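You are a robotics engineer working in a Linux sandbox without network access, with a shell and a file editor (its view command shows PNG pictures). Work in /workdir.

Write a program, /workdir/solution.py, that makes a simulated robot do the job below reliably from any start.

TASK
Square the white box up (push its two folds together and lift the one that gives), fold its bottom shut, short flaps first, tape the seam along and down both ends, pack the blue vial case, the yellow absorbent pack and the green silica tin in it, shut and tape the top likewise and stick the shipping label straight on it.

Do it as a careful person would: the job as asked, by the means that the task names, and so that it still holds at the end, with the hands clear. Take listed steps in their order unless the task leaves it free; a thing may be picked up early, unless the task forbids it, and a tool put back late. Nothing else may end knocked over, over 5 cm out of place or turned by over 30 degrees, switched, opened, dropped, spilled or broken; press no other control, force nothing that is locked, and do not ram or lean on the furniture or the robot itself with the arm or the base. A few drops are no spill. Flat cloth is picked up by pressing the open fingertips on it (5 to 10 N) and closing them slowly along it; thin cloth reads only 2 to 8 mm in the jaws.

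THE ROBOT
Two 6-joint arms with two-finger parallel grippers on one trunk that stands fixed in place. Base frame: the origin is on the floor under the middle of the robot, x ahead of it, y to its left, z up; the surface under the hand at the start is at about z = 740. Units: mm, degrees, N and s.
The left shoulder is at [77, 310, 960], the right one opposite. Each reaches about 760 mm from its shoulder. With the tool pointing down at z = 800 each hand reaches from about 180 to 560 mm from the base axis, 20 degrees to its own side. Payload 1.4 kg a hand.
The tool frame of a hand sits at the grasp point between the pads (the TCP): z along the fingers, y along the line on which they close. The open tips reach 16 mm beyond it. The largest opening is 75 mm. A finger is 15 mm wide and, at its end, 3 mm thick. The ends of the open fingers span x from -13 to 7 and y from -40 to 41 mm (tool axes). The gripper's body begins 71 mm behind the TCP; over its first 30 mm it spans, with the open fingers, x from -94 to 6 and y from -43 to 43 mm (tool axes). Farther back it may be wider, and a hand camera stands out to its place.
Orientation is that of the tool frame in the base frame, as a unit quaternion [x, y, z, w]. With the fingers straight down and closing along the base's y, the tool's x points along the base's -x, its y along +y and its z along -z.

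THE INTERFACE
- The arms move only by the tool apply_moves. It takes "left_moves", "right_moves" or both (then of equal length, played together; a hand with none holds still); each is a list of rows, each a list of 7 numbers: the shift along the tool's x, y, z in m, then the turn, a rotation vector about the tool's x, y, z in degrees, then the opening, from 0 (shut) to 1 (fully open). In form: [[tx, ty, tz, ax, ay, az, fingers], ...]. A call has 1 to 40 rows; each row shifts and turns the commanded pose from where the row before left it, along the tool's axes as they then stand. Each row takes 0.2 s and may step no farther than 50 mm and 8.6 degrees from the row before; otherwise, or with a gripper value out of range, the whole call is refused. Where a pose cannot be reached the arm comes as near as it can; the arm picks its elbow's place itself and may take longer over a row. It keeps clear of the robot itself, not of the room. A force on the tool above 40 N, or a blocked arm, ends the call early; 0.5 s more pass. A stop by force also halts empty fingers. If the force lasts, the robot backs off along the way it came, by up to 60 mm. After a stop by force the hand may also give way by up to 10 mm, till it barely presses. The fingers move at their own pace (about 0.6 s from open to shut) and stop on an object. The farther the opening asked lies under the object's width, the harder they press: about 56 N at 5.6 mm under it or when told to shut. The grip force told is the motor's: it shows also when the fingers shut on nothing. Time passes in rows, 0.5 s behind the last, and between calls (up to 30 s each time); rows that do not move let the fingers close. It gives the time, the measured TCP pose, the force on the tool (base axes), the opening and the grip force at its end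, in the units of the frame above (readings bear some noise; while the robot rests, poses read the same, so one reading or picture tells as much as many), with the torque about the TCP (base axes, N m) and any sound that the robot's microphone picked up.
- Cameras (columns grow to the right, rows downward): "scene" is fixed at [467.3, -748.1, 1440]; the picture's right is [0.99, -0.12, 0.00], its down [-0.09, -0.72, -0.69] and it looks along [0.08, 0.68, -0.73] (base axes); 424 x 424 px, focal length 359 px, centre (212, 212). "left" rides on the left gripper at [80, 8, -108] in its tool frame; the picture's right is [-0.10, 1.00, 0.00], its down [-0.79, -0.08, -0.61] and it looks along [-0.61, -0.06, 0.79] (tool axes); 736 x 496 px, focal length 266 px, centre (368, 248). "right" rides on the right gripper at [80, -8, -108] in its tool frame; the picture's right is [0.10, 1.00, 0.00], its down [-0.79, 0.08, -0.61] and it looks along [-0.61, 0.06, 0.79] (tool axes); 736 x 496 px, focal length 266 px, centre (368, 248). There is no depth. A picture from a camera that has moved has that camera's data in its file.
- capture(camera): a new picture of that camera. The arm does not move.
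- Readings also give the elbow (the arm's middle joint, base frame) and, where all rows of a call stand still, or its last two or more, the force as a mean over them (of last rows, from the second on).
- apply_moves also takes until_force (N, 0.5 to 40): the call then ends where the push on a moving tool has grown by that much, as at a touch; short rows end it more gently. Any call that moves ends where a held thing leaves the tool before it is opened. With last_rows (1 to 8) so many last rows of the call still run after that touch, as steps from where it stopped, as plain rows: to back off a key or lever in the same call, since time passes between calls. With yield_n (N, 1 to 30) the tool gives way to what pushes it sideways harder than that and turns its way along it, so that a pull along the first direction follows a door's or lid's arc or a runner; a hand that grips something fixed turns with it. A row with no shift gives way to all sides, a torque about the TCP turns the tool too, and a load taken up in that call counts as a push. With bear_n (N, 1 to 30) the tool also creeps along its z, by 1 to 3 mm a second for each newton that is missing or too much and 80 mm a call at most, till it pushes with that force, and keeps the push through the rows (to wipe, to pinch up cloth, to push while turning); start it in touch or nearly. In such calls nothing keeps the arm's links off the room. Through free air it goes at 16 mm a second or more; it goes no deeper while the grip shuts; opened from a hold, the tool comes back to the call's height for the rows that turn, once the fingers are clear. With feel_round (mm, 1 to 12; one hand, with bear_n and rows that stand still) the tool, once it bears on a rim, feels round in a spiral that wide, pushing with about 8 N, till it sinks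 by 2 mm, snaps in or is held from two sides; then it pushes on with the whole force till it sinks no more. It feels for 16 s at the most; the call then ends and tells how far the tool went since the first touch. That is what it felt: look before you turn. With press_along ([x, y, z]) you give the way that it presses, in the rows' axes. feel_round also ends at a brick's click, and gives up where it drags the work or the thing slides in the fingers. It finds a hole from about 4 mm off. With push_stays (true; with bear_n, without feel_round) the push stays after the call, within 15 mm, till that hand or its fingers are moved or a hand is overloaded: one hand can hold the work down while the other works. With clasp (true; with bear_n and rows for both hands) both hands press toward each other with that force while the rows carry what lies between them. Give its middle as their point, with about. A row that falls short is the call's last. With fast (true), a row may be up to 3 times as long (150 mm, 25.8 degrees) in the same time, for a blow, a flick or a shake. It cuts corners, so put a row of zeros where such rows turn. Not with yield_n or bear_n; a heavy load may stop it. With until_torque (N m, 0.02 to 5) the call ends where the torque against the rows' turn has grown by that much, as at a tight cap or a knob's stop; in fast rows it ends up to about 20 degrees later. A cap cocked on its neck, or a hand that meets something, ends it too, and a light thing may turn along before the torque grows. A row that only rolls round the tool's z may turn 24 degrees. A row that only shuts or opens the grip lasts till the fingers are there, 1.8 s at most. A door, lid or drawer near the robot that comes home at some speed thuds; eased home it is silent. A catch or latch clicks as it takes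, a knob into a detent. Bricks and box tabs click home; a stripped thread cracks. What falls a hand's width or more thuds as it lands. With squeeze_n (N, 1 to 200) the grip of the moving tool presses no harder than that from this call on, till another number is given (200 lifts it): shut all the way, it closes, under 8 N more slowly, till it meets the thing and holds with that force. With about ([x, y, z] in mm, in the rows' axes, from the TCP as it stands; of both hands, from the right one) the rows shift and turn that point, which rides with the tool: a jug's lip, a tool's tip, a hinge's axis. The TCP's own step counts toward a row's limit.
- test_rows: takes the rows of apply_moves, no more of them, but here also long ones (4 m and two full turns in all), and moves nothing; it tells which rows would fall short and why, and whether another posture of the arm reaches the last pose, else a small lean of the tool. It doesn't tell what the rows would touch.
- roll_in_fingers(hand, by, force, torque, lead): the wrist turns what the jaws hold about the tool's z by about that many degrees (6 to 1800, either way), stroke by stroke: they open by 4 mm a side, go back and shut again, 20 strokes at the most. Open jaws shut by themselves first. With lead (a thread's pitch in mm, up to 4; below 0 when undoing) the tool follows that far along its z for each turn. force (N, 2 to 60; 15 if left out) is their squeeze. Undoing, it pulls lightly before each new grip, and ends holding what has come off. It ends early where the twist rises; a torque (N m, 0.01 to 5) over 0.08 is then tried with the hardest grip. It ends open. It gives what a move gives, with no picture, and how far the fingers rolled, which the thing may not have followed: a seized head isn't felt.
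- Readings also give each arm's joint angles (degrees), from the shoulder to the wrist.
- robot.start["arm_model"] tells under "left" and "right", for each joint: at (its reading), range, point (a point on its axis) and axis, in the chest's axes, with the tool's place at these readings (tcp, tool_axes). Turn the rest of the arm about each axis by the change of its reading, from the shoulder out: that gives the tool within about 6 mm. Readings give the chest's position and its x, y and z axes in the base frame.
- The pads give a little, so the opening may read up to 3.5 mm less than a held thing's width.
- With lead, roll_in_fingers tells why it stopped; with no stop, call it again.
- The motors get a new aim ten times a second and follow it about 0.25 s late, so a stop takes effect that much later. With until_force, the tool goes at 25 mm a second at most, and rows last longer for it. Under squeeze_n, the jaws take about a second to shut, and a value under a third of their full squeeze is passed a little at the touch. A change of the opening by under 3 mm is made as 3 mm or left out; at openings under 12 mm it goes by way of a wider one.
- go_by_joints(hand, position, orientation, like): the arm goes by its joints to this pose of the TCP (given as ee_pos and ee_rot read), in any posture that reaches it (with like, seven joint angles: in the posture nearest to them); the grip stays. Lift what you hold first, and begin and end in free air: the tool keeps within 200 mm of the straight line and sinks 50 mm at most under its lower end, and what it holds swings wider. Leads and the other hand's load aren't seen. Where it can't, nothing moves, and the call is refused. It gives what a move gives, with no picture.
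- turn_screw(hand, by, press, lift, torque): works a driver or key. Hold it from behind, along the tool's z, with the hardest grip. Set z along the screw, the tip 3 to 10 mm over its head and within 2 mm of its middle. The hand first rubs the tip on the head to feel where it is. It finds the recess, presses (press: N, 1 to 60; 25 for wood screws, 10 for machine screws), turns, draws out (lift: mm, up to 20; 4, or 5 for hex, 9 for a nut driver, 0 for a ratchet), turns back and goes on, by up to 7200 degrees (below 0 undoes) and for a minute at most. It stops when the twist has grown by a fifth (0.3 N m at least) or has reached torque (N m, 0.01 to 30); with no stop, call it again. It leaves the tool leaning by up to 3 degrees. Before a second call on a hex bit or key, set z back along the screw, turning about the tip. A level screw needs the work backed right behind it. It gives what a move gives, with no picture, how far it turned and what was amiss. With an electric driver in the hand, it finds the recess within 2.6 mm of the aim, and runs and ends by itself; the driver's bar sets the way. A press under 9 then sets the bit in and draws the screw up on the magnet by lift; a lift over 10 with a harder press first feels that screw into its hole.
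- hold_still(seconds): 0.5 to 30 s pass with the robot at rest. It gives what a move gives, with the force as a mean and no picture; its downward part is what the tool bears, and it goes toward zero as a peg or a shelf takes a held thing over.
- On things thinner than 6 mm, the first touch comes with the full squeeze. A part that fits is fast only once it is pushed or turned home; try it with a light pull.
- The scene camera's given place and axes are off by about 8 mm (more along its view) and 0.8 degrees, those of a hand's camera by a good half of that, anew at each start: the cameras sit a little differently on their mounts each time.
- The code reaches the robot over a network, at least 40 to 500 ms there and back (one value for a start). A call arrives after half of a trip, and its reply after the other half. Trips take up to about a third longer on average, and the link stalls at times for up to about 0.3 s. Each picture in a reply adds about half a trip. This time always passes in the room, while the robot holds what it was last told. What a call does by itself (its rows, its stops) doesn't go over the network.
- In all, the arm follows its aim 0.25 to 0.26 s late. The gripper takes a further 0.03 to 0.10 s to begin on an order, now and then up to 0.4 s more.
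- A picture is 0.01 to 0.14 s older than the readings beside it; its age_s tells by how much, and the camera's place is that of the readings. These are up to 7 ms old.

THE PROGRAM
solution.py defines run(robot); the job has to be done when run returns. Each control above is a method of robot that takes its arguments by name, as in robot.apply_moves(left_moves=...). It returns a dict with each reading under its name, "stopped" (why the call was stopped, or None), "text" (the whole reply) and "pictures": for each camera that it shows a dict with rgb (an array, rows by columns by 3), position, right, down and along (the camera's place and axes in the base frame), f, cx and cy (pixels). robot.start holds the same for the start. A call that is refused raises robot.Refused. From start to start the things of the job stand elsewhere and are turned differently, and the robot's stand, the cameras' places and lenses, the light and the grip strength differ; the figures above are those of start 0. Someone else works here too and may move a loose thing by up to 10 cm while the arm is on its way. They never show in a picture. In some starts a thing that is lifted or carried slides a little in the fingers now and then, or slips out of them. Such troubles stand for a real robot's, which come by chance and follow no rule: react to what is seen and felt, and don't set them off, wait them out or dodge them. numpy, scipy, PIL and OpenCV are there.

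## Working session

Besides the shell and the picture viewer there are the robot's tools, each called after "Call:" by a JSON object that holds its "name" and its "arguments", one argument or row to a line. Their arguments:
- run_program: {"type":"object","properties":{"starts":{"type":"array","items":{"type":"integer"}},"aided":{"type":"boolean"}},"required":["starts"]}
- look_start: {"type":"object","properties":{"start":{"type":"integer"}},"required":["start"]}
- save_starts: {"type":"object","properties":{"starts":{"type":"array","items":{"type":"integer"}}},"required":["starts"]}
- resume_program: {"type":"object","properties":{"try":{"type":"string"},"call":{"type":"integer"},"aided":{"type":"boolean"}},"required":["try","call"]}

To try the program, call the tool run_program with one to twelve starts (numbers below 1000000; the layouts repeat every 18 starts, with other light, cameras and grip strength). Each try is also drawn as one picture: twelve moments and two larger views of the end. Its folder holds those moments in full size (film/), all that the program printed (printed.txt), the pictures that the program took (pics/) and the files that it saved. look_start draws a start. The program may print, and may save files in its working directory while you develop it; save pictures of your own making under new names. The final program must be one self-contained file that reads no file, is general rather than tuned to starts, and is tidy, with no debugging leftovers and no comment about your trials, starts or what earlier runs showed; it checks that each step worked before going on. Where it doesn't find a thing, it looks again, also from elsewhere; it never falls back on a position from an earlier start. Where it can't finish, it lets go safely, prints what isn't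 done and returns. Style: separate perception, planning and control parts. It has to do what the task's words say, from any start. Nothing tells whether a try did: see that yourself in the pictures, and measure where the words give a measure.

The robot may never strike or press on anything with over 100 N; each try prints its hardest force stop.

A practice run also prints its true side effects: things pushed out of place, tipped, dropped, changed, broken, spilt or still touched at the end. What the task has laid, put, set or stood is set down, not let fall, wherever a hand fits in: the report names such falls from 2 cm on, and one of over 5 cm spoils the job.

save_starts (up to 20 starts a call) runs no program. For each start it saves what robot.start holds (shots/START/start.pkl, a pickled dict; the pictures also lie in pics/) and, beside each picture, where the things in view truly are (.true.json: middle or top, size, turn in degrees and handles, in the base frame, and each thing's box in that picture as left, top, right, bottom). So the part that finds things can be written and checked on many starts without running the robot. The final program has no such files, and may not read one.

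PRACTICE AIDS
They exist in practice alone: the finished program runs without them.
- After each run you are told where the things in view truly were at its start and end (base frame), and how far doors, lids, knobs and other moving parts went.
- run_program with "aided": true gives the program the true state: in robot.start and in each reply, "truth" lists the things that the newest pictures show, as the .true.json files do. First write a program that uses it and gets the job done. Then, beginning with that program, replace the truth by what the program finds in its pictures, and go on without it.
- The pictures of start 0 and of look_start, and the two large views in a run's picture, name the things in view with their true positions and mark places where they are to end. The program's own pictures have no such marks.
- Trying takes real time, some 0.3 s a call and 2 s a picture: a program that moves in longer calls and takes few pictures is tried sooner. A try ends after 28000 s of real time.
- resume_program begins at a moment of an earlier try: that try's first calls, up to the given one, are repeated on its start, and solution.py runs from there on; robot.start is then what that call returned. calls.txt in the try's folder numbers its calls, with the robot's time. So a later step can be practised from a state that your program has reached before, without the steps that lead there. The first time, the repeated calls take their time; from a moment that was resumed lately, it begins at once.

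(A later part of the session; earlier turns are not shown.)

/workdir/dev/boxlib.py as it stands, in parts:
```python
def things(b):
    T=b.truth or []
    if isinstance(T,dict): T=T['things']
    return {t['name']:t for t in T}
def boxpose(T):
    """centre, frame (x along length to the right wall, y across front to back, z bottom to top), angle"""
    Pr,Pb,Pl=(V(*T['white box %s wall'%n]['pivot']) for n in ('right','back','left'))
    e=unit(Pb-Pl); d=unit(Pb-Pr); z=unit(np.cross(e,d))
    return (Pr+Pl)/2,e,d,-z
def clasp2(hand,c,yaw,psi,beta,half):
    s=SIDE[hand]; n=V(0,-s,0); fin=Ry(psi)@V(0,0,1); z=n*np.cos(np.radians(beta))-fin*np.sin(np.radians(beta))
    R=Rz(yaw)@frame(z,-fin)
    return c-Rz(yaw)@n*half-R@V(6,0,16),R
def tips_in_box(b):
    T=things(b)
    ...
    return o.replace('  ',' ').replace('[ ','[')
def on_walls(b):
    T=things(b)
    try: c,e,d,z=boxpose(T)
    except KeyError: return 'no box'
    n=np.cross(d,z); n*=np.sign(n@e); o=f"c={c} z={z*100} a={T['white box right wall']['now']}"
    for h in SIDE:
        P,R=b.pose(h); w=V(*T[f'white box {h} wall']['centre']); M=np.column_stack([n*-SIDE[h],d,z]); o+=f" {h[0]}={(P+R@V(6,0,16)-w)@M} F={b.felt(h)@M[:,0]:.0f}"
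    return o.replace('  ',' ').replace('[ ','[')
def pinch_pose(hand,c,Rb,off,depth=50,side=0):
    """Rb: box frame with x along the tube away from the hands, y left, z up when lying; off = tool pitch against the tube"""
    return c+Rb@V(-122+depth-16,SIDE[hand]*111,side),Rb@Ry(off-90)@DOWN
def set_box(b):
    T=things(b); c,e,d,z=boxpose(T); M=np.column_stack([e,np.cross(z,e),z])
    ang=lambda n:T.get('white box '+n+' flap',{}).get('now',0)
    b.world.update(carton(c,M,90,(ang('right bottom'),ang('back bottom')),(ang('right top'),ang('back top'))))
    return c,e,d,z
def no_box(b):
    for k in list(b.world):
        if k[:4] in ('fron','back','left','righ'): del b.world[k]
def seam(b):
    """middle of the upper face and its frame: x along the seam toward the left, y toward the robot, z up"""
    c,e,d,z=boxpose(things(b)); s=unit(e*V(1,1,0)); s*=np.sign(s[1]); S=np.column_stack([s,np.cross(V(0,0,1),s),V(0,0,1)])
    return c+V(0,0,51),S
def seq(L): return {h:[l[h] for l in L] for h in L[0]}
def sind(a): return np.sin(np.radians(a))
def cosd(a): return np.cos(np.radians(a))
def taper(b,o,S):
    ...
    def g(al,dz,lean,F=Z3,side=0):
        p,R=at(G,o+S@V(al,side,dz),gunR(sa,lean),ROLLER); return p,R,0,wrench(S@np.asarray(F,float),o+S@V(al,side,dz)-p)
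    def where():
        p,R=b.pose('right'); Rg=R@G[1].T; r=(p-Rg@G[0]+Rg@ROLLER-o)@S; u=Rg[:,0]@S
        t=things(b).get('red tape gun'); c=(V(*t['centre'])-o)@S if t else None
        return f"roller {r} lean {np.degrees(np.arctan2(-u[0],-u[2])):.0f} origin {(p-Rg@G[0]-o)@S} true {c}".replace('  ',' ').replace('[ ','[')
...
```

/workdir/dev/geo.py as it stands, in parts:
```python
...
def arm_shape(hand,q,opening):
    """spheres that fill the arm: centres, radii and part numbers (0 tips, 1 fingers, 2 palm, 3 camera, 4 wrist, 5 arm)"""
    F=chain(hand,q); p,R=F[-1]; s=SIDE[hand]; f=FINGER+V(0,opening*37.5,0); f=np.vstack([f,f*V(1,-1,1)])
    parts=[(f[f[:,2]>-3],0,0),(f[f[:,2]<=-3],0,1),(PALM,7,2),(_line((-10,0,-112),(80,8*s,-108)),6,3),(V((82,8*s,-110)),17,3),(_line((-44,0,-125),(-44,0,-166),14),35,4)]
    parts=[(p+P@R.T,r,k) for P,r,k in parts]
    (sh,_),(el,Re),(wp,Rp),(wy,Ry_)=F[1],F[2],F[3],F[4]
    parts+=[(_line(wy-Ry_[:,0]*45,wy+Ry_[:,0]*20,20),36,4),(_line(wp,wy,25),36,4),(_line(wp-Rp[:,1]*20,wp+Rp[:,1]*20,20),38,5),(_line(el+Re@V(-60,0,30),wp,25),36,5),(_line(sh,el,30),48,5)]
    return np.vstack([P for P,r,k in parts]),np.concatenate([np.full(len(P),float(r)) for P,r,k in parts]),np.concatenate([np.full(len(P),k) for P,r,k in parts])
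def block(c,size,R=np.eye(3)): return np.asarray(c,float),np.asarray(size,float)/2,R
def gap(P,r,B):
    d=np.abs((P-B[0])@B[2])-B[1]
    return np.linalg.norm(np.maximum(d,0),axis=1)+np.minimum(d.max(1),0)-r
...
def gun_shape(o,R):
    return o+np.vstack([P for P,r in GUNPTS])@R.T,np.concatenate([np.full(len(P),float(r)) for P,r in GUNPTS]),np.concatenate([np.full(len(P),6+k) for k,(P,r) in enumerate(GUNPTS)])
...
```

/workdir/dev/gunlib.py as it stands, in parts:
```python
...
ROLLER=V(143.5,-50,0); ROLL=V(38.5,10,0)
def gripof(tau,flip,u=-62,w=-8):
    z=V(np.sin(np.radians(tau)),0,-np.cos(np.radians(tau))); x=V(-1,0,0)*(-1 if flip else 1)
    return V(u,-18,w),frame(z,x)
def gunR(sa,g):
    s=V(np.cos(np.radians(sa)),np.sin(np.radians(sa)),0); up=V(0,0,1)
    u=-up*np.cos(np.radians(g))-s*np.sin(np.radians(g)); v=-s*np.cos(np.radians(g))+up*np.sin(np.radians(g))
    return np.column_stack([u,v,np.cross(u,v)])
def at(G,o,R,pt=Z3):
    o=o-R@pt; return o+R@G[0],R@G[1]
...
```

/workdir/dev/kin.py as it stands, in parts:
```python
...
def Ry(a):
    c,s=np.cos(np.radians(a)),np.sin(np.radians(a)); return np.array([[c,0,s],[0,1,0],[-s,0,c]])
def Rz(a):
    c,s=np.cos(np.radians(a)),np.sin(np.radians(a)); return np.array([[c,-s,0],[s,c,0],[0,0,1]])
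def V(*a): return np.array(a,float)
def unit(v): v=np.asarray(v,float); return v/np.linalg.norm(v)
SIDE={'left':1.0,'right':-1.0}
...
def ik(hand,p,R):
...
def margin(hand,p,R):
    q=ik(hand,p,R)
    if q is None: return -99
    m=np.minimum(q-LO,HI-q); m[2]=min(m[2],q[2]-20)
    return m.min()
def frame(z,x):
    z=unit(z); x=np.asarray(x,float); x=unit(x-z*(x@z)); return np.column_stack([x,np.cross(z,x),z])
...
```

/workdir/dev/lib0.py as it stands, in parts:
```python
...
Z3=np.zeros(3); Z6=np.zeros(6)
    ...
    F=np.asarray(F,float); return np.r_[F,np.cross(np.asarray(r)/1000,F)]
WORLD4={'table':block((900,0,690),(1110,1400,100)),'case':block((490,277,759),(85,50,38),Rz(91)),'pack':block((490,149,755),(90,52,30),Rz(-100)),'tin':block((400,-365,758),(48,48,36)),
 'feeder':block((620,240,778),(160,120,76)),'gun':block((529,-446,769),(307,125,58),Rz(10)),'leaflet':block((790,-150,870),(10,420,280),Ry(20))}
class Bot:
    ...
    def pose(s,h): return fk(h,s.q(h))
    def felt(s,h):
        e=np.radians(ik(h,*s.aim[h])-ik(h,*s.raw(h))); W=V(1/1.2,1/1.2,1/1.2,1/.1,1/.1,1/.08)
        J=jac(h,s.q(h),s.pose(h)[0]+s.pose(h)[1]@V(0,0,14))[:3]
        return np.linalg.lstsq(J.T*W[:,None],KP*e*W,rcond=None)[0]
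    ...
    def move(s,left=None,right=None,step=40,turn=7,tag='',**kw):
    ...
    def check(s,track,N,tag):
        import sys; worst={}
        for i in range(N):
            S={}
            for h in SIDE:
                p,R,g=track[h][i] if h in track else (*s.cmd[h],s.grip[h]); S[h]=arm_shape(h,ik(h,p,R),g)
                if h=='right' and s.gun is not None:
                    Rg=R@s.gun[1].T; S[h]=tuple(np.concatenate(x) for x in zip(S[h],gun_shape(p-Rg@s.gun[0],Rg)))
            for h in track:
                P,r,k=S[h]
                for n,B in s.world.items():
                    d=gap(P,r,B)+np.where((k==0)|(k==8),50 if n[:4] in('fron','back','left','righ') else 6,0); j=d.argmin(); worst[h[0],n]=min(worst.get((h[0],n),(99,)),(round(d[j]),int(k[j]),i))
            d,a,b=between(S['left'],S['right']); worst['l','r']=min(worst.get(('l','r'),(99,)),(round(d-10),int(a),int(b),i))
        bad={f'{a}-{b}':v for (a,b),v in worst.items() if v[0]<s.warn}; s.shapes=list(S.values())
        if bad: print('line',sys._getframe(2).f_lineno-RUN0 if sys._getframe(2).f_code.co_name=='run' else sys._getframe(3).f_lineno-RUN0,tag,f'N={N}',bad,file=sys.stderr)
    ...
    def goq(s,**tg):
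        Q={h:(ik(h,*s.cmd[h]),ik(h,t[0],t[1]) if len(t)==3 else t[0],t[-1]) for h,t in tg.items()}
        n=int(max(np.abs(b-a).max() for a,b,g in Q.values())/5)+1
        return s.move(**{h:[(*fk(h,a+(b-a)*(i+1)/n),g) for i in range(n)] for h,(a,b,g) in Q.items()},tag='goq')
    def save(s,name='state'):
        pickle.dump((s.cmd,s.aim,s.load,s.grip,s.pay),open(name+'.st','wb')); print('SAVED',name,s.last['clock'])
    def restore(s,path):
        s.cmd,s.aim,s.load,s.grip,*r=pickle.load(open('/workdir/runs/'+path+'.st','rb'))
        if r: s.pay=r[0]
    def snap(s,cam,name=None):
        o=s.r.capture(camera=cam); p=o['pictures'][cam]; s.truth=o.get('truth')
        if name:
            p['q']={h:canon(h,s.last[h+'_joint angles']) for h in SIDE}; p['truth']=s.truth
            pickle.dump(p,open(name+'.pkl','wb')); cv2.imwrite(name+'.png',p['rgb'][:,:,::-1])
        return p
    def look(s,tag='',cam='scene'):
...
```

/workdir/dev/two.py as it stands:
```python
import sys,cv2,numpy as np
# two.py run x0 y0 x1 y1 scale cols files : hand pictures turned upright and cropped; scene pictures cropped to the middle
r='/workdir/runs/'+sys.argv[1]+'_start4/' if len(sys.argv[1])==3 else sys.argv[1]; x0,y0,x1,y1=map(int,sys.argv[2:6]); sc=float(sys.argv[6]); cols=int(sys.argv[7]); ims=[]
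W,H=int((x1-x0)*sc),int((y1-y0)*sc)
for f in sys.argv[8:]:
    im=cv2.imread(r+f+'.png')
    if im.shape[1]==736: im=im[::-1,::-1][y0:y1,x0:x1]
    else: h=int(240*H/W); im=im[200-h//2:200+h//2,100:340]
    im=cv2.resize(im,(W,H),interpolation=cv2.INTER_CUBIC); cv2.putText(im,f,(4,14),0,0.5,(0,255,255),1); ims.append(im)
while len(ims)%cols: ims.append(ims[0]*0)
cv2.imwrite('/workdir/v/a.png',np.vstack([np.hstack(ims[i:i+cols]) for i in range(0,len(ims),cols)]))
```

View /workdir/v/a.png

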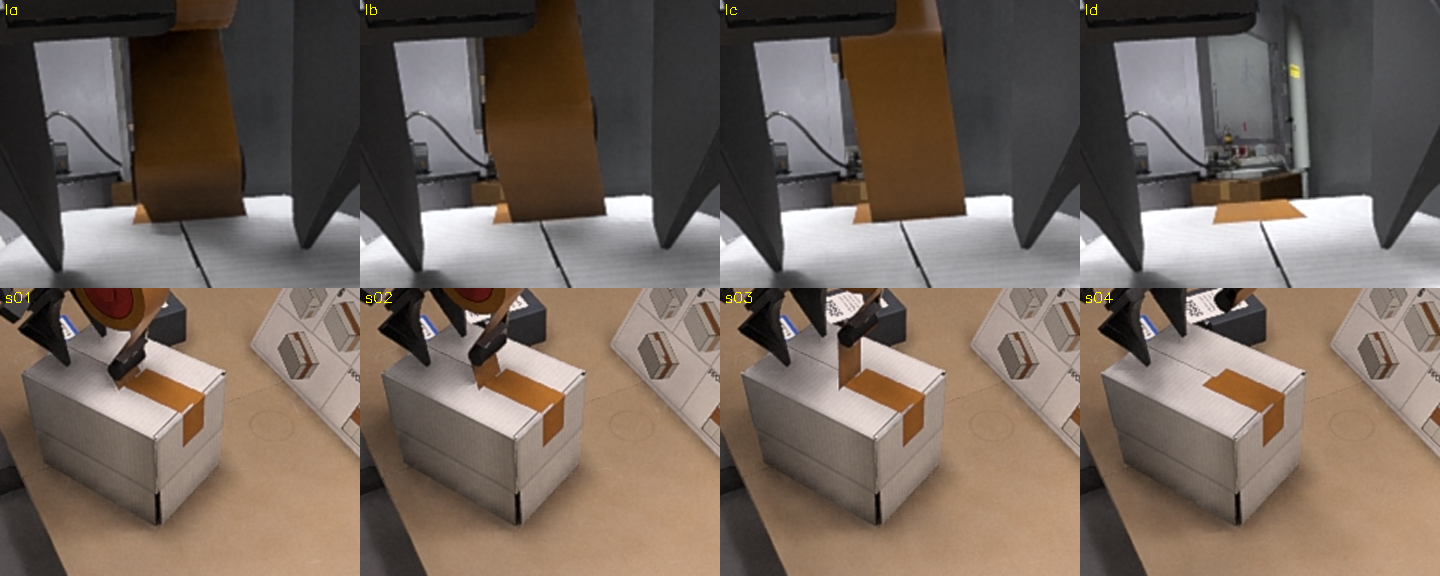

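```bash
cd /workdir/dev; cat > search3.py <<'EOF'
import sys
for f in ('kin','cam','geo','gunlib'): exec(open(f+'.py').read())
from scipy.optimize import minimize
np.set_printoptions(precision=0,suppress=True,linewidth=200)
G=gripof(15,1,-48)
def thin(S,n=4):
    P,r,k=S; keep=(k>2)|(np.arange(len(k))%n==0); return P[keep],r[keep],k[keep]
def right(o,sa):
    S=Rz(sa); out=[]; m=99
    for al,dz,le in ((-126,-45,-20),(-20,14,30),(30,14,30),(80,14,40),(114,14,50),(126,0,58),(126,-50,58),(140,-50,30)):
        p,R=at(G,o+S@V(al,0,dz),gunR(sa,le),ROLLER); q=ik('right',p,R); m=min(m,margin('right',p,R))
        if q is None: return None,-99
        Rg=R@G[1].T
        if al>-100: out.append(tuple(np.concatenate(x) for x in zip(thin(arm_shape('right',q,0.3)),gun_shape(p-Rg@G[0],Rg))))
    return [np.concatenate(x) for x in zip(*out)],m
from scipy.spatial.distance import cdist
rng=np.random.default_rng(0)
for z in (917,843):
  for cx,cy,sa in ((480,-50,120),(450,-50,120),(450,-100,120),(450,0,120),(450,-50,135),(480,-20,135),(450,-50,150),(480,0,150),(480,0,165),(450,-60,105)):
    o=V(cx,cy,z); S=Rz(sa); Rs,mr=right(o,sa)
    if Rs is None: print(z,cx,cy,sa,'right unreachable'); continue
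    box=block(o-V(0,0,50),(226,156,100),S)
    def f(x,show=False):
        al,sd=np.clip(x[0],-95,95),np.clip(x[1],-68,68); R=S@frame((x[2]/50,x[3]/50,-1),(1,0,0))@Rz(x[4]); p=o+S@V(al,sd,3)-R@V(0,0,16)
        m=margin('left',p,R)
        if m<-20: return 200
        L=thin(arm_shape('left',ik('left',p,R),0)); d=(cdist(L[0],Rs[0])-L[1][:,None]-Rs[1]).min(); db=gap(L[0][L[2]>1],L[1][L[2]>1],box).min()
        if show: return f'clear {d:.0f} box {db:.0f} margin {m:.0f} at {al:.0f},{sd:.0f} z={R[:,2]@S*100} x={R[:,0]@S*100}'
        return -min(d,db+20,m*2)
    X=rng.uniform((-95,-68,-70,-50,-180),(95,68,30,50,180),(250,5)); X=X[np.argsort([f(x) for x in X])[:2]]
    r=min((minimize(f,x,method='Nelder-Mead',options=dict(maxfev=120,initial_simplex=x+np.vstack([np.zeros(5),np.eye(5)*15]))) for x in X),key=lambda r:r.fun)
    print(z,cx,cy,sa,'right margin',round(mr),f(r.x,True),flush=True)
EOF
time python3 search3.py
```

```text
917 480 -50 120 right margin 31 clear 0 box 70 margin 26 at 95,-68 z=[-72.  52. -46.] x=[ 27. -39. -88.]
917 450 -50 120 right margin 28 clear 9 box 74 margin 27 at 95,-68 z=[-64.  34. -69.] x=[-45.  56.  70.]
917 450 -100 120 right margin 29 clear 23 box 70 margin 22 at 95,-68 z=[-79.  44. -42.] x=[-12.  56.  82.]
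917 450 0 120 right margin 27 clear -21 box 75 margin 42 at 95,-60 z=[-62. -12. -77.] x=[-40.  90.  18.]
917 450 -50 135 right margin 37 clear 47 box 68 margin 24 at 95,-68 z=[-79.  55. -25.] x=[ 35.   7. -93.]
917 480 -20 135 right margin 40 clear 37 box 68 margin 19 at 95,-68 z=[-79.  55. -25.] x=[ 39.  16. -90.]
917 450 -50 150 right margin 26 clear 70 box 51 margin 35 at -92,-68 z=[-58.  71. -40.] x=[ 71.  20. -68.]
917 480 0 150 right unreachable
917 480 0 165 right unreachable
917 450 -60 105 right margin 19 clear -9 box 6 margin -5 at -66,-27 z=[ -2. -78. -62.] x=[ 43. -57.  70.]
843 480 -50 120 right margin 31 clear 11 box 66 margin 9 at 95,-68 z=[-83.  53. -16.] x=[-13. -47. -87.]
843 450 -50 120 right margin 28 clear 14 box 68 margin 14 at 95,-68 z=[-90.  40. -16.] x=[ 43.  77. -47.]
843 450 -100 120 right margin 29 clear 43 box 71 margin 28 at 95,-68 z=[-78.  45. -43.] x=[ 62.  47. -62.]
843 450 0 120 right margin 27 clear -23 box 69 margin 26 at 95,-28 z=[-74.  34. -58.] x=[ 21. -70. -68.]
843 450 -50 135 right margin 35 clear 47 box 69 margin 24 at 95,-68 z=[-74.  59. -32.] x=[ 45.   8. -89.]
843 480 -20 135 right margin 39 clear 47 box 68 margin 23 at 95,-68 z=[-80.  52. -30.] x=[ 39.   7. -92.]
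843 450 -50 150 right margin 21 clear 52 box 75 margin 26 at 46,-68 z=[-29.  83. -47.] x=[95. 31. -4.]
843 480 0 150 right margin 25 clear 51 box 62 margin 26 at 44,-68 z=[-57.  72. -39.] x=[ 79.  34. -52.]
843 480 0 165 right unreachable
843 450 -60 105 right margin 19 clear -19 box 74 margin 53 at 95,-65 z=[-71. -10. -69.] x=[-33.  92.  21.]
real	0m12.517s
user	0m9.008s
sys	0m3.543s
```

```bash
cd /workdir/dev; grep -n " 285\.\| 286\." ../runs/047_start4/calls.txt; sed -i 's/if force or s.last\[.stopped.\]: print/if force or s.last["stopped"] or extra: print/' lib0.py; cat > e8.py <<'EOF'
def run(robot):
    b=Bot(robot); b.restore('047_start4/edge'); b.verbose=False; up=V(0,0,1)
    b.look(); o,S=seam(b); g,where=taper(b,o,S)
    def see(n): b.look(); b.snap('left','l'+n); print(where())
    b.move(left=(V(440,330,900),frame((0.4,-0.6,-0.45),(0,0,-1)),1),step=20)
    b.move(right=[g(108+12*sind(a),2+12*cosd(a),50+a*10/90,(0,0,-5*cosd(a)),-5) for a in range(0,91,15)],turn=4); see('d')
    b.move(right=g(100,-55,60,Z3,-5),step=4); see('e')
    b.move(right=g(100,-55,45,Z3,-5),turn=3,tag='45')
    b.move(right=g(100,-55,30,Z3,-5),turn=3,tag='30'); see('f')
    b.move(right=g(160,-55,30,Z3,-5),step=6,tag='off')
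    b.move(right=g(160,80,30),step=15,tag='up'); see('g')
    b.save()
EOF
./mk boxlib.py e8.py; python3 dry.py 047_start4/s03
```

```text
182:182 285.9 s apply_moves
183:183 286.1 s capture
184:184 286.3 s capture
['316: b.look(); o,S=seam(b); g,where=taper(b,o,S)', '300: c,e,d,z=boxpose(things(b)); s=unit(e*V(1,1,0)); s*=np.sign(s[1]); S=np.column_stack([s,np.cross(V(0,0,1),s),V(0,0,1)])'] KeyError('white box right wall')
```

```bash
cd /workdir/dev; sed -i 's/b.look(); o,S=seam(b); g,where/o,S=V(478,-36,917),Rz(122); g,where/' e8.py; ./mk boxlib.py e8.py; python3 dry.py 047_start4/s03; cat >> lib0.py <<'EOF'
EOF
```

```text
dry ok
```

Call:
{"name": "resume_program", "arguments": {
  "try": "runs/047_start4",
  "call": 184,
  "aided": true
}}

```text
start 4: the program ran to its end; ended at 306 s after 15 calls; force stops 0; side effects: parcel gun is still touched; picture: runs/050_start4/film.png
truly, at the start (base frame, mm): white box middle [495.0, -25.0, 742.0], turned -90.0 degrees; blue vial case middle [490.0, 277.0, 759.0], turned 91.0 degrees; white box inside top [450.0, -25.0, 818.0], turned -90.0 degrees; yellow absorbent pack middle [490.0, 149.0, 755.0], turned -100.0 degrees; green silica tin middle [400.0, -365.0, 758.0], turned -90.0 degrees; shipping label middle [615.0, 240.0, 815.0], turned -90.0 degrees; white box back bottom flap middle [406.0, -175.0, 751.0], turned to 0.0 degrees (shut 90.0, open 0.0); white box right bottom flap middle [410.0, -210.0, 744.0], turned to -0.0 degrees (shut 90.0, open 0.0); white box front bottom flap middle [406.0, -25.0, 742.0], turned to 0.0 degrees (shut 90.0, open 0.0); white box left bottom flap middle [410.0, 10.0, 748.0], turned to 0.0 degrees (shut 90.0, open 0.0); white box back wall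 middle [495.0, -175.0, 751.0], turned to 178.0 degrees (shut 90.0, open 0.0); white box left wall middle [495.0, 10.0, 748.0], turned to 2.0 degrees (shut 90.0, open 0.0); white box right wall middle [495.0, -210.0, 744.0], turned to 2.0 degrees (shut 90.0, open 0.0); label feeder middle [641.0, 240.0, 777.0], turned -90.0 degrees; white box left top flap middle [580.0, 10.0, 748.0], turned to 0.0 degrees (shut 90.0, open 0.0); white box back top flap middle [584.0, -175.0, 751.0], turned to 0.0 degrees (shut 90.0, open 0.0)
truly, at the end (base frame, mm): white box middle [423.0, -96.0, 866.0], turned -56.0 degrees; blue vial case middle [490.0, 277.0, 759.0], turned 91.0 degrees; white box inside top [487.0, -52.0, 911.0], turned -56.0 degrees; yellow absorbent pack middle [490.0, 178.0, 755.0], turned -90.0 degrees; green silica tin middle [400.0, -365.0, 758.0], turned -90.0 degrees; shipping label middle [615.0, 240.0, 815.0], turned -90.0 degrees; red tape gun middle [371.0, 132.0, 1149.0], turned -56.0 degrees; label feeder middle [641.0, 240.0, 777.0], turned -90.0 degrees; white box left wall middle [425.0, 38.0, 866.0], turned to 88.1 degrees (shut 90.0, open 0.0); white box left top flap middle [425.0, 38.0, 782.0], turned to 0.0 degrees (shut 90.0, open 0.0); white box back wall middle [553.0, -13.0, 866.0], turned to 91.9 degrees (shut 90.0, open 0.0); white box back bottom flap middle [521.0, -35.0, 917.0], turned to 90.3 degrees (shut 90.0, open 0.0); white box front bottom flap middle [455.0, -74.0, 917.0], turned to 90.1 degrees (shut 90.0, open 0.0); white box back top flap middle [552.0, -14.0, 778.0], turned to 1.1 degrees (shut 90.0, open 0.0); white box right bottom flap middle [530.0, -115.0, 913.0], turned to 90.0 degrees (shut 90.0, open 0.0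); white box front top flap middle [424.0, -95.0, 778.0], turned to 1.2 degrees (shut 90.0, open 0.0)
truly, parts that move: white box back bottom flap turns from 90 (shut) to 0 (open) degrees: 0 at the start, 0 to 90.3 on the way, 90.3 at the end; white box right bottom flap turns from 90 (shut) to 0 (open) degrees: -0 at the start, -0 to 90 on the way, 90 at the end; white box front bottom flap turns from 90 (shut) to 0 (open) degrees: 0 at the start, 0 to 90.1 on the way, 90.1 at the end; white box left bottom flap turns from 90 (shut) to 0 (open) degrees: 0 at the start, 0 to 94.8 on the way, 94.8 at the end; white box back wall turns from 90 (shut) to 0 (open) degrees: 178 at the start, 91.9 to 178 on the way, 91.9 at the end; white box left wall turns from 90 (shut) to 0 (open) degrees: 2 at the start, 2 to 88.1 on the way, 88.1 at the end; white box right wall turns from 90 (shut) to 0 (open) degrees: 2 at the start, 2 to 88.1 on the way, 88.1 at the end; white box left top flap turns from 90 (shut) to 0 (open) degrees: 0 at the start, 0 to 0 on the way, 0 at the end
 t=290.7 | r p=[347.7 202.6 1048.9] dp=[1.7 2.9 6.4] push=[0.5 -0.9 6.6] w=21.8 heard: rip
   [1] bbf=90 box [412, -76, 866] yaw -57 tilt 90; btf=1 bw=92[543, 4, 866] fbf=90 gun [360, 155, 1034] yaw -57 tilt 91; lbf=95 lw=88 rbf=90
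roller [124.4 -8.4  5. ] lean 59 origin [221.  -8.2 122.3] true [224.5 -1.1 117. ]
   [2] bbf=90 box [420, -91, 866] yaw -56 tilt 90; btf=1 bw=92[550, -9, 866] fbf=90 ftf=1 gun [369, 139, 978] yaw -57 tilt 91; lw=88 rbf=90
roller [107.1 -7.4 -52.6] lean 58 origin [203.  -8.  65.3] true [206.2 -0.3 61. ]
30 t=299.3 | r p=[402.6 118.1 1049.5] dp=[2.6 4.7 5.6] push=[-2.3 -1.6 5.7] w=21.8 heard: snap
   [3] bbf=90 box [423, -96, 866] yaw -56 tilt 90; btf=1 bw=92[553, -13, 866] fbf=90 ftf=1 gun [407, 82, 1013] yaw -56 tilt 91; lw=88 rbf=90
roller [105.6 -10. -50.4] lean 29 origin [131.6 -9.6 99.3] true [137.7 -2.3 96. ]
   [4] bbf=90 box [423, -96, 866] yaw -56 tilt 90; btf=1 bw=92[553, -13, 866] fbf=90 ftf=1 gun [371, 132, 1149] yaw -56 tilt 91; lw=88 rbf=90
roller [163.5 -4.2 85.7] lean 29 origin [190.  -4.9 235.3] true [199.2  1.7 232. ]
SAVED state 305.5
```

```bash
cd /workdir/dev; python3 two.py 050 350 170 600 400 1.5 4 ld le lf lg s01 s02 s03 s04
```

```text
(no output)
```

View /workdir/v/a.png

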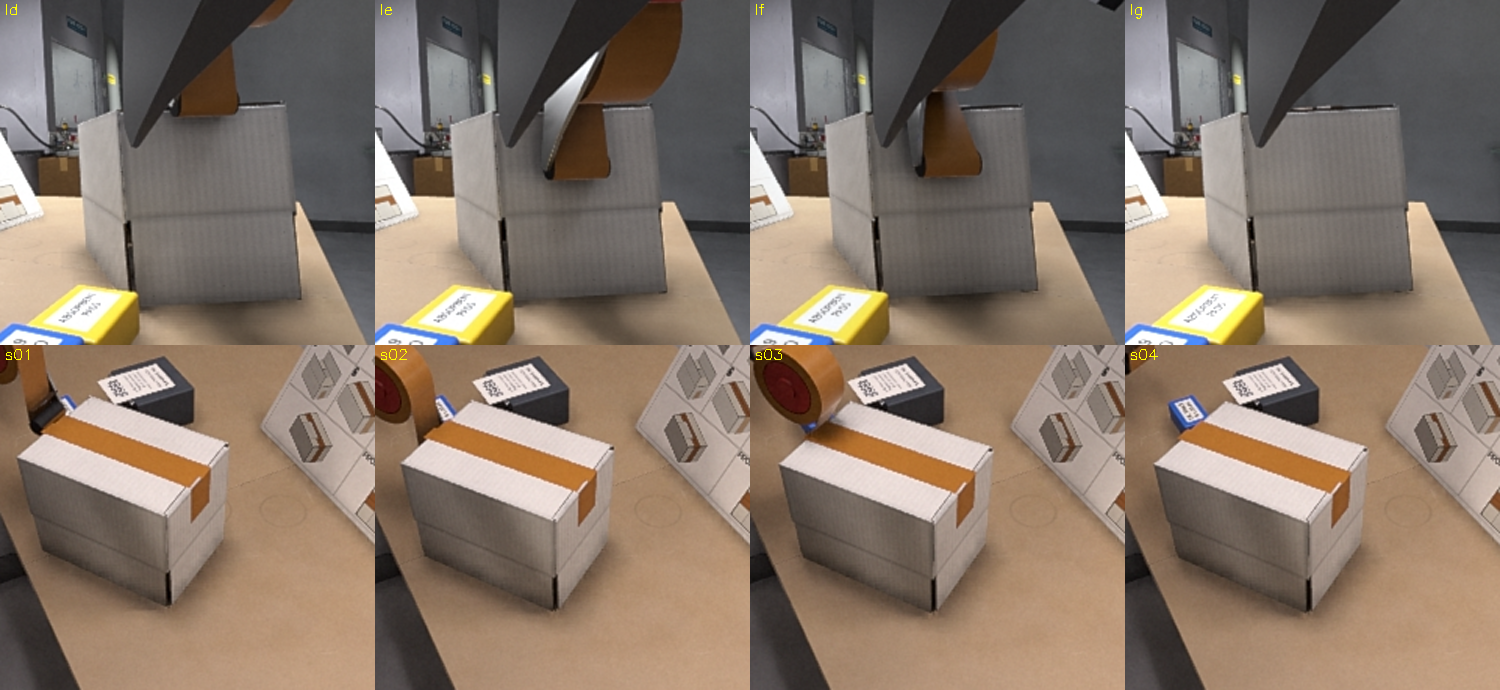

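```bash
cd /workdir/dev; python3 - <<'EOF'
import cv2,pickle,numpy as np
from kin import *
a=pickle.load(open('../runs/050_start4/s04.pkl','rb')); im=a['rgb'][:,:,::-1].astype(float)
im=np.clip((im/255)**0.55*255,0,255).astype(np.uint8); im=cv2.resize(im,None,fx=2,fy=2,interpolation=cv2.INTER_CUBIC)
def pr(p,P):
    M=np.column_stack([p['right'],p['down'],p['along']]); X=(np.asarray(P,float)-p['position'])@M; return X[:2]/X[2]*p['f']+[p['cx'],p['cy']]
for x in (100,140,180):
    cv2.line(im,*[tuple((pr(a,(x,y,893))*2).astype(int)) for y in (-400,400)],(0,255,255),1)
l=pickle.load(open('../runs/047_start4/le.pkl','rb')); im2=np.clip((l['rgb'][:,:,::-1]/255)**0.55*255,0,255).astype(np.uint8).copy()
for x,z in ((140,893),(140,840),(140,740)):
    cv2.line(im2,*[tuple((pr(l,(x,y,z))).astype(int)) for y in (-400,150)],(0,255,255),1)
o=np.zeros((848,1160,3),np.uint8); o[:,:424]=im[:,:424]; o[:496,424:]=im2[::-1,::-1]
cv2.imwrite('../v/a.png',o)
EOF
```

```text
(no output)
```

View /workdir/v/a.png

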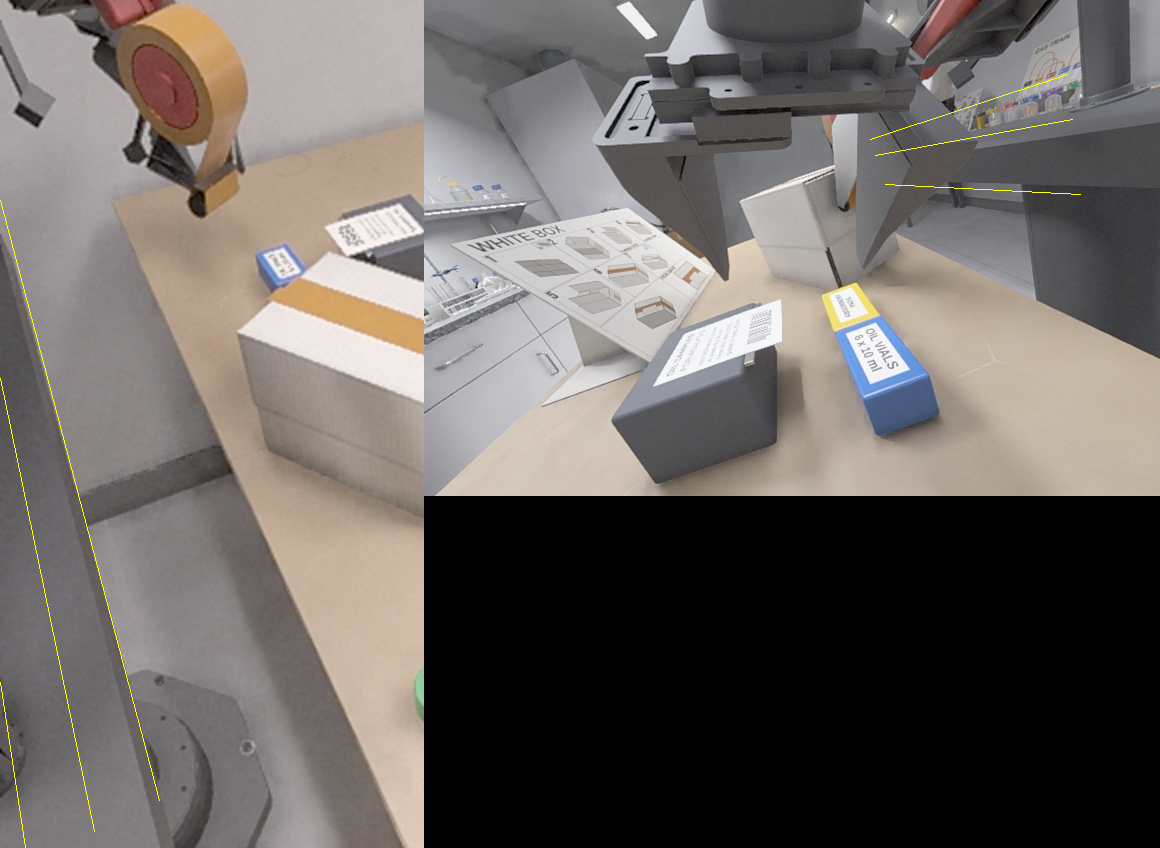

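```bash
cd /workdir/dev; tail -1 ../runs/050_start4/calls.txt; sed -i "s/^WORLD4={/WORLD4={'slab':block((20,0,840),(300,900,110)),'post':block((20,0,1100),(90,90,500)),/" lib0.py; sed -i "s/d=gap(P,r,B)+np.where/d=gap(P,r,B)+(k==5)*200*(n=='slab')+np.where/" lib0.py
python3 - <<'EOF'
s=open('boxlib.py').read()
a=s.index('def boxpose'); b=s.index('def clasp2')
s=s[:a]+'''def boxpose(T):
    """centre, frame (x along length to the right wall, y across front to back, z bottom to top), angle"""
    P={n:V(*T['white box %s wall'%n]['pivot']) for n in ('right','back','left') if 'white box %s wall'%n in T}
    F=V(*T['white box']['centre'])
    if 'right' not in P: P['right']=2*F-P['left']
    if 'left' not in P: P['left']=2*F-P['right']
    if 'back' not in P: P['back']=2*V(*T['white box right wall']['centre'])-P['right'] if 'white box right wall' in T else P['right']+2*(V(*T['white box left wall']['centre'])-P['left'])
    raise_=P
    return P
'''*0+s[a:]
open('boxlib.py','w').write(s)
import pickle
T=pickle.load(open('../runs/046_start4/s05.pkl','rb'))['truth']
T=T['things'] if isinstance(T,dict) else T
for t in T:
    if 'wall' in t['name'] or t['name'] in('white box','white box inside'): print({k:v for k,v in t.items() if k not in('box','boxes')})
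EOF
```

```text
199 305.9 s capture
{'name': 'white box', 'centre': [410.0, -82.0, 866.0], 'size': [220.0, 101.0, 4.0], 'yaw': -62.0, 'tilt': 90, 'foot_top_z': [816.0, 917.0]}
{'name': 'white box inside', 'top': [477.0, -46.0, 911.0], 'size': [208.0, 138.0], 'yaw': -62.0}
{'name': 'white box left wall', 'centre': [427.0, 51.0, 866.0], 'moves': 'turns', 'axis': [0.0, 0.0, 1.0], 'pivot': [495.0, 82.0, 866.0], 'now': 88.1, 'shut_open': [90.0, 0.0]}
{'name': 'white box back wall', 'centre': [548.0, -14.0, 866.0], 'moves': 'turns', 'axis': [0.0, 0.0, 1.0], 'pivot': [597.0, -113.0, 866.0], 'now': 91.9, 'shut_open': [90.0, 0.0]}
{'name': 'white box right wall', 'centre': [531.0, -147.0, 866.0], 'moves': 'turns', 'axis': [0.0, 0.0, 1.0], 'pivot': [462.0, -178.0, 866.0], 'now': 88.1, 'shut_open': [90.0, 0.0]}
```

```bash
cd /workdir/dev; python3 - <<'EOF'
s=open('boxlib.py').read()
a=s.index('def boxpose'); b=s.index('def clasp2')
s=s[:a]+'''def boxpose(T):
    """centre, e along the length to the right wall, d from front to back, z from bottom to top"""
    W={n:T['white box %s wall'%n] for n in ('right','back','left') if 'white box %s wall'%n in T}; F=V(*T['white box']['centre'])
    z=-unit(next(iter(W.values()))['axis'])
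    if 'back' in W: Pb=V(*W['back']['pivot']); e=unit(Pb-V(*W['back']['centre'])); c=(F+V(*W['back']['centre']))/2
    elif 'right' in W: Pr=V(*W['right']['pivot']); e=unit(Pr-F); c=F+V(*W['right']['centre'])-Pr
    else: Pl=V(*W['left']['pivot']); h=Pl-V(*W['left']['centre']); c=F+h; e=unit(F+2*h-Pl)
    return c,e,unit(c-F),z
'''+s[b:]
open('boxlib.py','w').write(s)
EOF
cat > e10.py <<'EOF'
def run(robot):
    b=Bot(robot); b.restore('050_start4/state'); b.verbose=False; up=V(0,0,1)
    b.world['pack']=block((490,178,755),(90,52,30),Rz(-100)); del b.world['gun']
    b.look(); set_box(b); o,S=seam(b); g,where=taper(b,o,S); G=b.gun
    b.move(right=g(-200,80,10),step=30)
    p,R=at(G,V(490,-487,769),Rz(60))
    b.goq(right=(p+V(-60,20,250),Ry(-20)@R,0))
    b.move(right=[(p+V(-30,0,120),R,0),(p+up*15,R,0)],step=20)
    b.move(right=(p,R,0),step=4); b.pay['right']=(0,Z3); b.gun=None
    b.move(right=[(p,R,0.7),(p,R,0.7),(p-R[:,2]*100,R,0.7)],step=20); b.look()
    b.world['gun']=block((490,-487,769),(307,125,58),Rz(60))
    b.move(right=(V(430,-450,950),None,0))
    def tips(o,S,gap,F=0):
        w={}
        for h in SIDE:
            s=SIDE[h]; R=frame((0.55,-s*0.55,-0.65) if s>0 else (0.35,0.55,-0.75),(0,0,-1)); w[h]=(o+S@V(s*(114+gap),0,-35)-R@V(4,0,16),R,0,S@V(-s*F,0,0))
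        return w
    b.goq(**{h:(w[0]+V(0,0,30),w[1],0) for h,w in tips(o,S,50).items()})
    b.move(**tips(o,S,20),step=10); no_box(b)
    b.move(**tips(o,S,0),step=4); b.move(**tips(o,S,0,7)); b.look()
    sa=np.degrees(np.arctan2(S[1,0],S[0,0])); o2=V(425,0,917)
    b.move(**seq([tips(o+(o2-o)*t,Rz(sa+(90-sa)*t),0,7) for t in np.linspace(0,1,16)])); b.look()
    b.move(**tips(o2,Rz(90),0)); b.move(**tips(o2,Rz(90),30),step=6); b.look()
    b.save('yawed')
    o,S=seam(b); c=o-up*51
    if hasattr(robot,'P'): c=V(425,0,866)
    def cl(c,psi,gap,F=0): return {h:(*clasp2(h,c,0,psi,25,114+gap),1.0,V(0,-SIDE[h]*F,0)) for h in SIDE}
    b.goq(**{h:w[:3] for h,w in cl(c,-65,30).items()})
    b.move(**cl(c,-65,0),step=5); b.move(**cl(c,-65,0,14)); b.look(); print(on_walls(b))
    b.move(**cl(c+V(0,0,30),-65,0,14),step=6); b.look(); print(on_walls(b))
    for psi in (-35,-5,25):
        b.move(**cl(c+V(0,0,30),psi,0,14),turn=3); b.look(); print(on_walls(b))
    b.save()
EOF
./mk boxlib.py e10.py; python3 dry.py 050_start4/s04
```

```text
['345: b.move(**cl(c,-65,0),step=5); b.move(**cl(c,-65,0,14)); b.look(); print(on_walls(b))', '286: n=np.cross(d,z); n*=np.sign(n@e); o=f"c={c} z={z*100} a={T[\'white box right wall\'][\'now\']}"'] KeyError('white box right wall')line 69  N=4 {'r-table': (-2, 10, 3)}
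```

```bash
cd /workdir/dev; python3 - <<'EOF'
s=open('boxlib.py').read()
a=s.index('def on_walls'); b=s.index('def pinch_pose')
s=s[:a]+'''def on_walls(b):
    try: c,e,d,z=boxpose(things(b))
    except (KeyError,StopIteration): return 'no box'
    M=np.column_stack([e,d,z]); o=f"c={c} z={z*100} e={e*100}"
    for h in SIDE:
        P,R=b.pose(h); w=b.last[h+'_grip_width']/2+1.5; o+=f" {h[0]}={(P+R@V(6,w,16)-c)@M}{(P+R@V(6,-w,16)-c)@M} F={b.felt(h)@e:.0f}"
    return o.replace('  ',' ').replace('[ ','[')
'''+s[b:]
open('boxlib.py','w').write(s)
EOF
./mk boxlib.py e10.py; python3 dry.py 050_start4/s04
```

```text
dry okline 68  N=4 {'r-table': (-2, 10, 3)}
```

Call:
{"name": "resume_program", "arguments": {
  "try": "runs/050_start4",
  "call": 199,
  "aided": true
}}

```text
start 4: the program ran to its end; ended at 366 s after 30 calls; force stops 0; side effects: parcel right is still touched; parcel left is still touched; picture: runs/051_start4/film.png
truly, at the start (base frame, mm): white box middle [495.0, -25.0, 742.0], turned -90.0 degrees; blue vial case middle [490.0, 277.0, 759.0], turned 91.0 degrees; white box inside top [450.0, -25.0, 818.0], turned -90.0 degrees; yellow absorbent pack middle [490.0, 149.0, 755.0], turned -100.0 degrees; green silica tin middle [400.0, -365.0, 758.0], turned -90.0 degrees; shipping label middle [615.0, 240.0, 815.0], turned -90.0 degrees; white box back bottom flap middle [406.0, -175.0, 751.0], turned to 0.0 degrees (shut 90.0, open 0.0); white box right bottom flap middle [410.0, -210.0, 744.0], turned to -0.0 degrees (shut 90.0, open 0.0); white box front bottom flap middle [406.0, -25.0, 742.0], turned to 0.0 degrees (shut 90.0, open 0.0); white box left bottom flap middle [410.0, 10.0, 748.0], turned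 to 0.0 degrees (shut 90.0, open 0.0); white box back wall middle [495.0, -175.0, 751.0], turned to 178.0 degrees (shut 90.0, open 0.0); white box left wall middle [495.0, 10.0, 748.0], turned to 2.0 degrees (shut 90.0, open 0.0); white box right wall middle [495.0, -210.0, 744.0], turned to 2.0 degrees (shut 90.0, open 0.0); label feeder middle [641.0, 240.0, 777.0], turned -90.0 degrees; white box left top flap middle [580.0, 10.0, 748.0], turned to 0.0 degrees (shut 90.0, open 0.0); white box back top flap middle [584.0, -175.0, 751.0], turned to 0.0 degrees (shut 90.0, open 0.0)
truly, at the end (base frame, mm): white box middle [322.0, 2.0, 879.0], turned -88.0 degrees; blue vial case middle [490.0, 277.0, 759.0], turned 91.0 degrees; white box inside top [402.0, 5.0, 917.0], turned -88.0 degrees; yellow absorbent pack middle [490.0, 178.0, 755.0], turned -90.0 degrees; green silica tin middle [400.0, -365.0, 758.0], turned -90.0 degrees; shipping label middle [615.0, 240.0, 815.0], turned -90.0 degrees; white box right wall middle [403.0, -109.0, 873.0], turned to 88.0 degrees (shut 90.0, open 0.0); white box left wall middle [395.0, 114.0, 872.0], turned to 88.0 degrees (shut 90.0, open 0.0); white box right bottom flap middle [406.0, -71.0, 919.0], turned to 89.9 degrees (shut 90.0, open 0.0); white box right top flap middle [396.0, -110.0, 788.0], turned to -0.0 degrees (shut 90.0, open 0.0); white box left top flap middle [388.0, 114.0, 788.0], turned to 0.0 degrees (shut 90.0, open 0.0); white box back bottom flap middle [441.0, 2.0, 920.0], turned to 90.2 degrees (shut 90.0, open 0.0); white box back wall middle [475.0, 3.0, 866.0], turned to 92.0 degrees (shut 90.0, open 0.0); white box front bottom flap middle [364.0, 4.0, 926.0], turned to 90.0 degrees (shut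 90.0, open 0.0); white box back top flap middle [467.0, 2.0, 778.0], turned to 1.2 degrees (shut 90.0, open 0.0); white box front top flap middle [315.0, 2.0, 790.0], turned to 0.6 degrees (shut 90.0, open 0.0)
truly, parts that move: white box back bottom flap turns from 90 (shut) to 0 (open) degrees: 0 at the start, 0 to 90.3 on the way, 90.2 at the end; white box right bottom flap turns from 90 (shut) to 0 (open) degrees: -0 at the start, -0 to 90 on the way, 89.9 at the end; white box front bottom flap turns from 90 (shut) to 0 (open) degrees: 0 at the start, 0 to 90.1 on the way, 90 at the end; white box left bottom flap turns from 90 (shut) to 0 (open) degrees: 0 at the start, 0 to 94.8 on the way, 94.7 at the end; white box back wall turns from 90 (shut) to 0 (open) degrees: 178 at the start, 91.9 to 178 on the way, 92 at the end; white box left wall turns from 90 (shut) to 0 (open) degrees: 2 at the start, 2 to 88.1 on the way, 88 at the end; white box right wall turns from 90 (shut) to 0 (open) degrees: 2 at the start, 2 to 88.1 on the way, 88 at the end; white box left top flap turns from 90 (shut) to 0 (open) degrees: 0 at the start, 0 to 0 on the way, 0 at the end
   [1] bbf=90 box [423, -96, 866] yaw -56 tilt 90; btf=1 bw=92[553, -13, 866] fbf=90 ftf=1 gun [371, 132, 1149] yaw -56 tilt 91; lw=88 rbf=90
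line 68  N=4 {'r-table': (-2, 10, 3)}
   [2] bbf=90 box [423, -96, 866] yaw -56 tilt 90; btf=1 bw=92[553, -13, 866] fbf=90 ftf=1 gun [487, -485, 769] yaw 60 tilt 0; lw=88 rw=88
   [3] bbf=90 box [421, -93, 867] yaw -56 tilt 90; btf=1 bw=92[551, -10, 867] fbf=90 ftf=1 lw=88 rbf=90 rw=88
   [4] bbf=90 box [347, 7, 867] yaw -89 tilt 90; btf=1 bw=92[500, 4, 867] fbf=90 ftf=1 lw=88 rbf=90 rw=88
   [5] bbf=90 box [346, 6, 866] yaw -89 tilt 90; btf=1 bw=92[499, 4, 866] fbf=90 ftf=1 lw=88 rbf=90 rw=88
SAVED yawed 346.4
   [6] bbf=90 box [350, 3, 866] yaw -88 tilt 90; btf=1 bw=92[503, 4, 866] fbf=90 lw=88 rbf=90 rw=88
c=[426.5  3.5 866. ] z=[-0.  -0. -100.] e=[ 2.7 -100.   0.9] l=[-109.4  14.8 -33.8][-111.2 -17.7  37. ] F=13 r=[112.6 -17.7 31.6][114.1 14.5 -38.7] F=-3
   [7] bbf=90 box [349, 3, 893] yaw -88 tilt 91; btf=1 bw=92[502, 3, 892] fbf=90 lw=88 rbf=90 rw=88
c=[425.5  3. 892.5] z=[-1.  -0. -100.] e=[ 1.8 -100.   0. ] l=[-110.7  15.2 -34. ][-111.5 -17.7  36.8] F=11 r=[112.6 -17.6 31.1][113.  15. -39.2] F=-2
   [8] bbf=90 box [319, 4, 867] yaw -89 tilt 90; btf=1 bw=92[473, 2, 868] fbf=90 lw=88 rw=88
c=[396.  3. 867.5] z=[-0.  -1. -100.] e=[ 0.9 -100.   0.9] l=[-110.3  61.6 -50. ][-111.6  -1.7  -4. ] F=6 r=[112.8 -0.7 -6.8][113.6 62.5 -51.9] F=-4
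   [9] bbf=90 box [320, 3, 867] yaw -88 tilt 90; btf=1 bw=92[474, 3, 867] fbf=90 lw=88 rbf=90 rw=88
c=[397.  3. 867.] z=[-0.  -1. -100.] e=[ 0.9 -100.   0.9] l=[-110.1  68.5 -32.1][-111.5  -9.  -23.4] F=11 r=[113.3 -8.1 -25.3][113.7 68.8 -33.8] F=-8
   [10] bbf=90 box [322, 2, 879] yaw -88 tilt 95; btf=1 bw=92[475, 3, 866] fbf=90 lw=88 rbf=90 rw=88
c=[398.5  2.5 872.5] z=[-8.  -1. -99.7] e=[ 1.8 -100.   0.9] l=[-110.  61.6  -9.6][-111.6 -11.9 -36.3] F=11 r=[112.7 -11.2 -37.6][113.6 61.9 -11.8] F=-10
SAVED state 366.0
```

```bash
cd /workdir/dev; grep -n " 346\." ../runs/051_start4/calls.txt; cat > e11.py <<'EOF'
def run(robot):
    b=Bot(robot); b.restore('051_start4/yawed'); b.verbose=False; up=V(0,0,1)
    c=V(423,4,866)
    def cl(c,psi,gap,F=0): return {h:(*clasp2(h,c,0,psi,25,114+gap),1.0,V(0,-SIDE[h]*F,0)) for h in SIDE}
    def see():
        b.snap('scene'); print(on_walls(b),b.last['left_force'][1],b.last['right_force'][1])
    b.goq(**{h:w[:3] for h,w in cl(c,-65,30).items()})
    b.move(**cl(c,-65,0),step=5); b.move(**cl(c,-65,0,14))
    b.move(**cl(c+V(0,0,45),-65,0,14),step=6); see()
    for psi in (-61,-57,-53,-49,-45,-40,-35,-25,-15):
        b.move(**cl(c+V(0,0,45),psi,0,14),turn=2); see()
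    b.save()
EOF
./mk boxlib.py e11.py; python3 dry.py 051_start4/s05
```

```text
216:216 346.4 s apply_moves
217:217 346.5 s capture
dry ok
```

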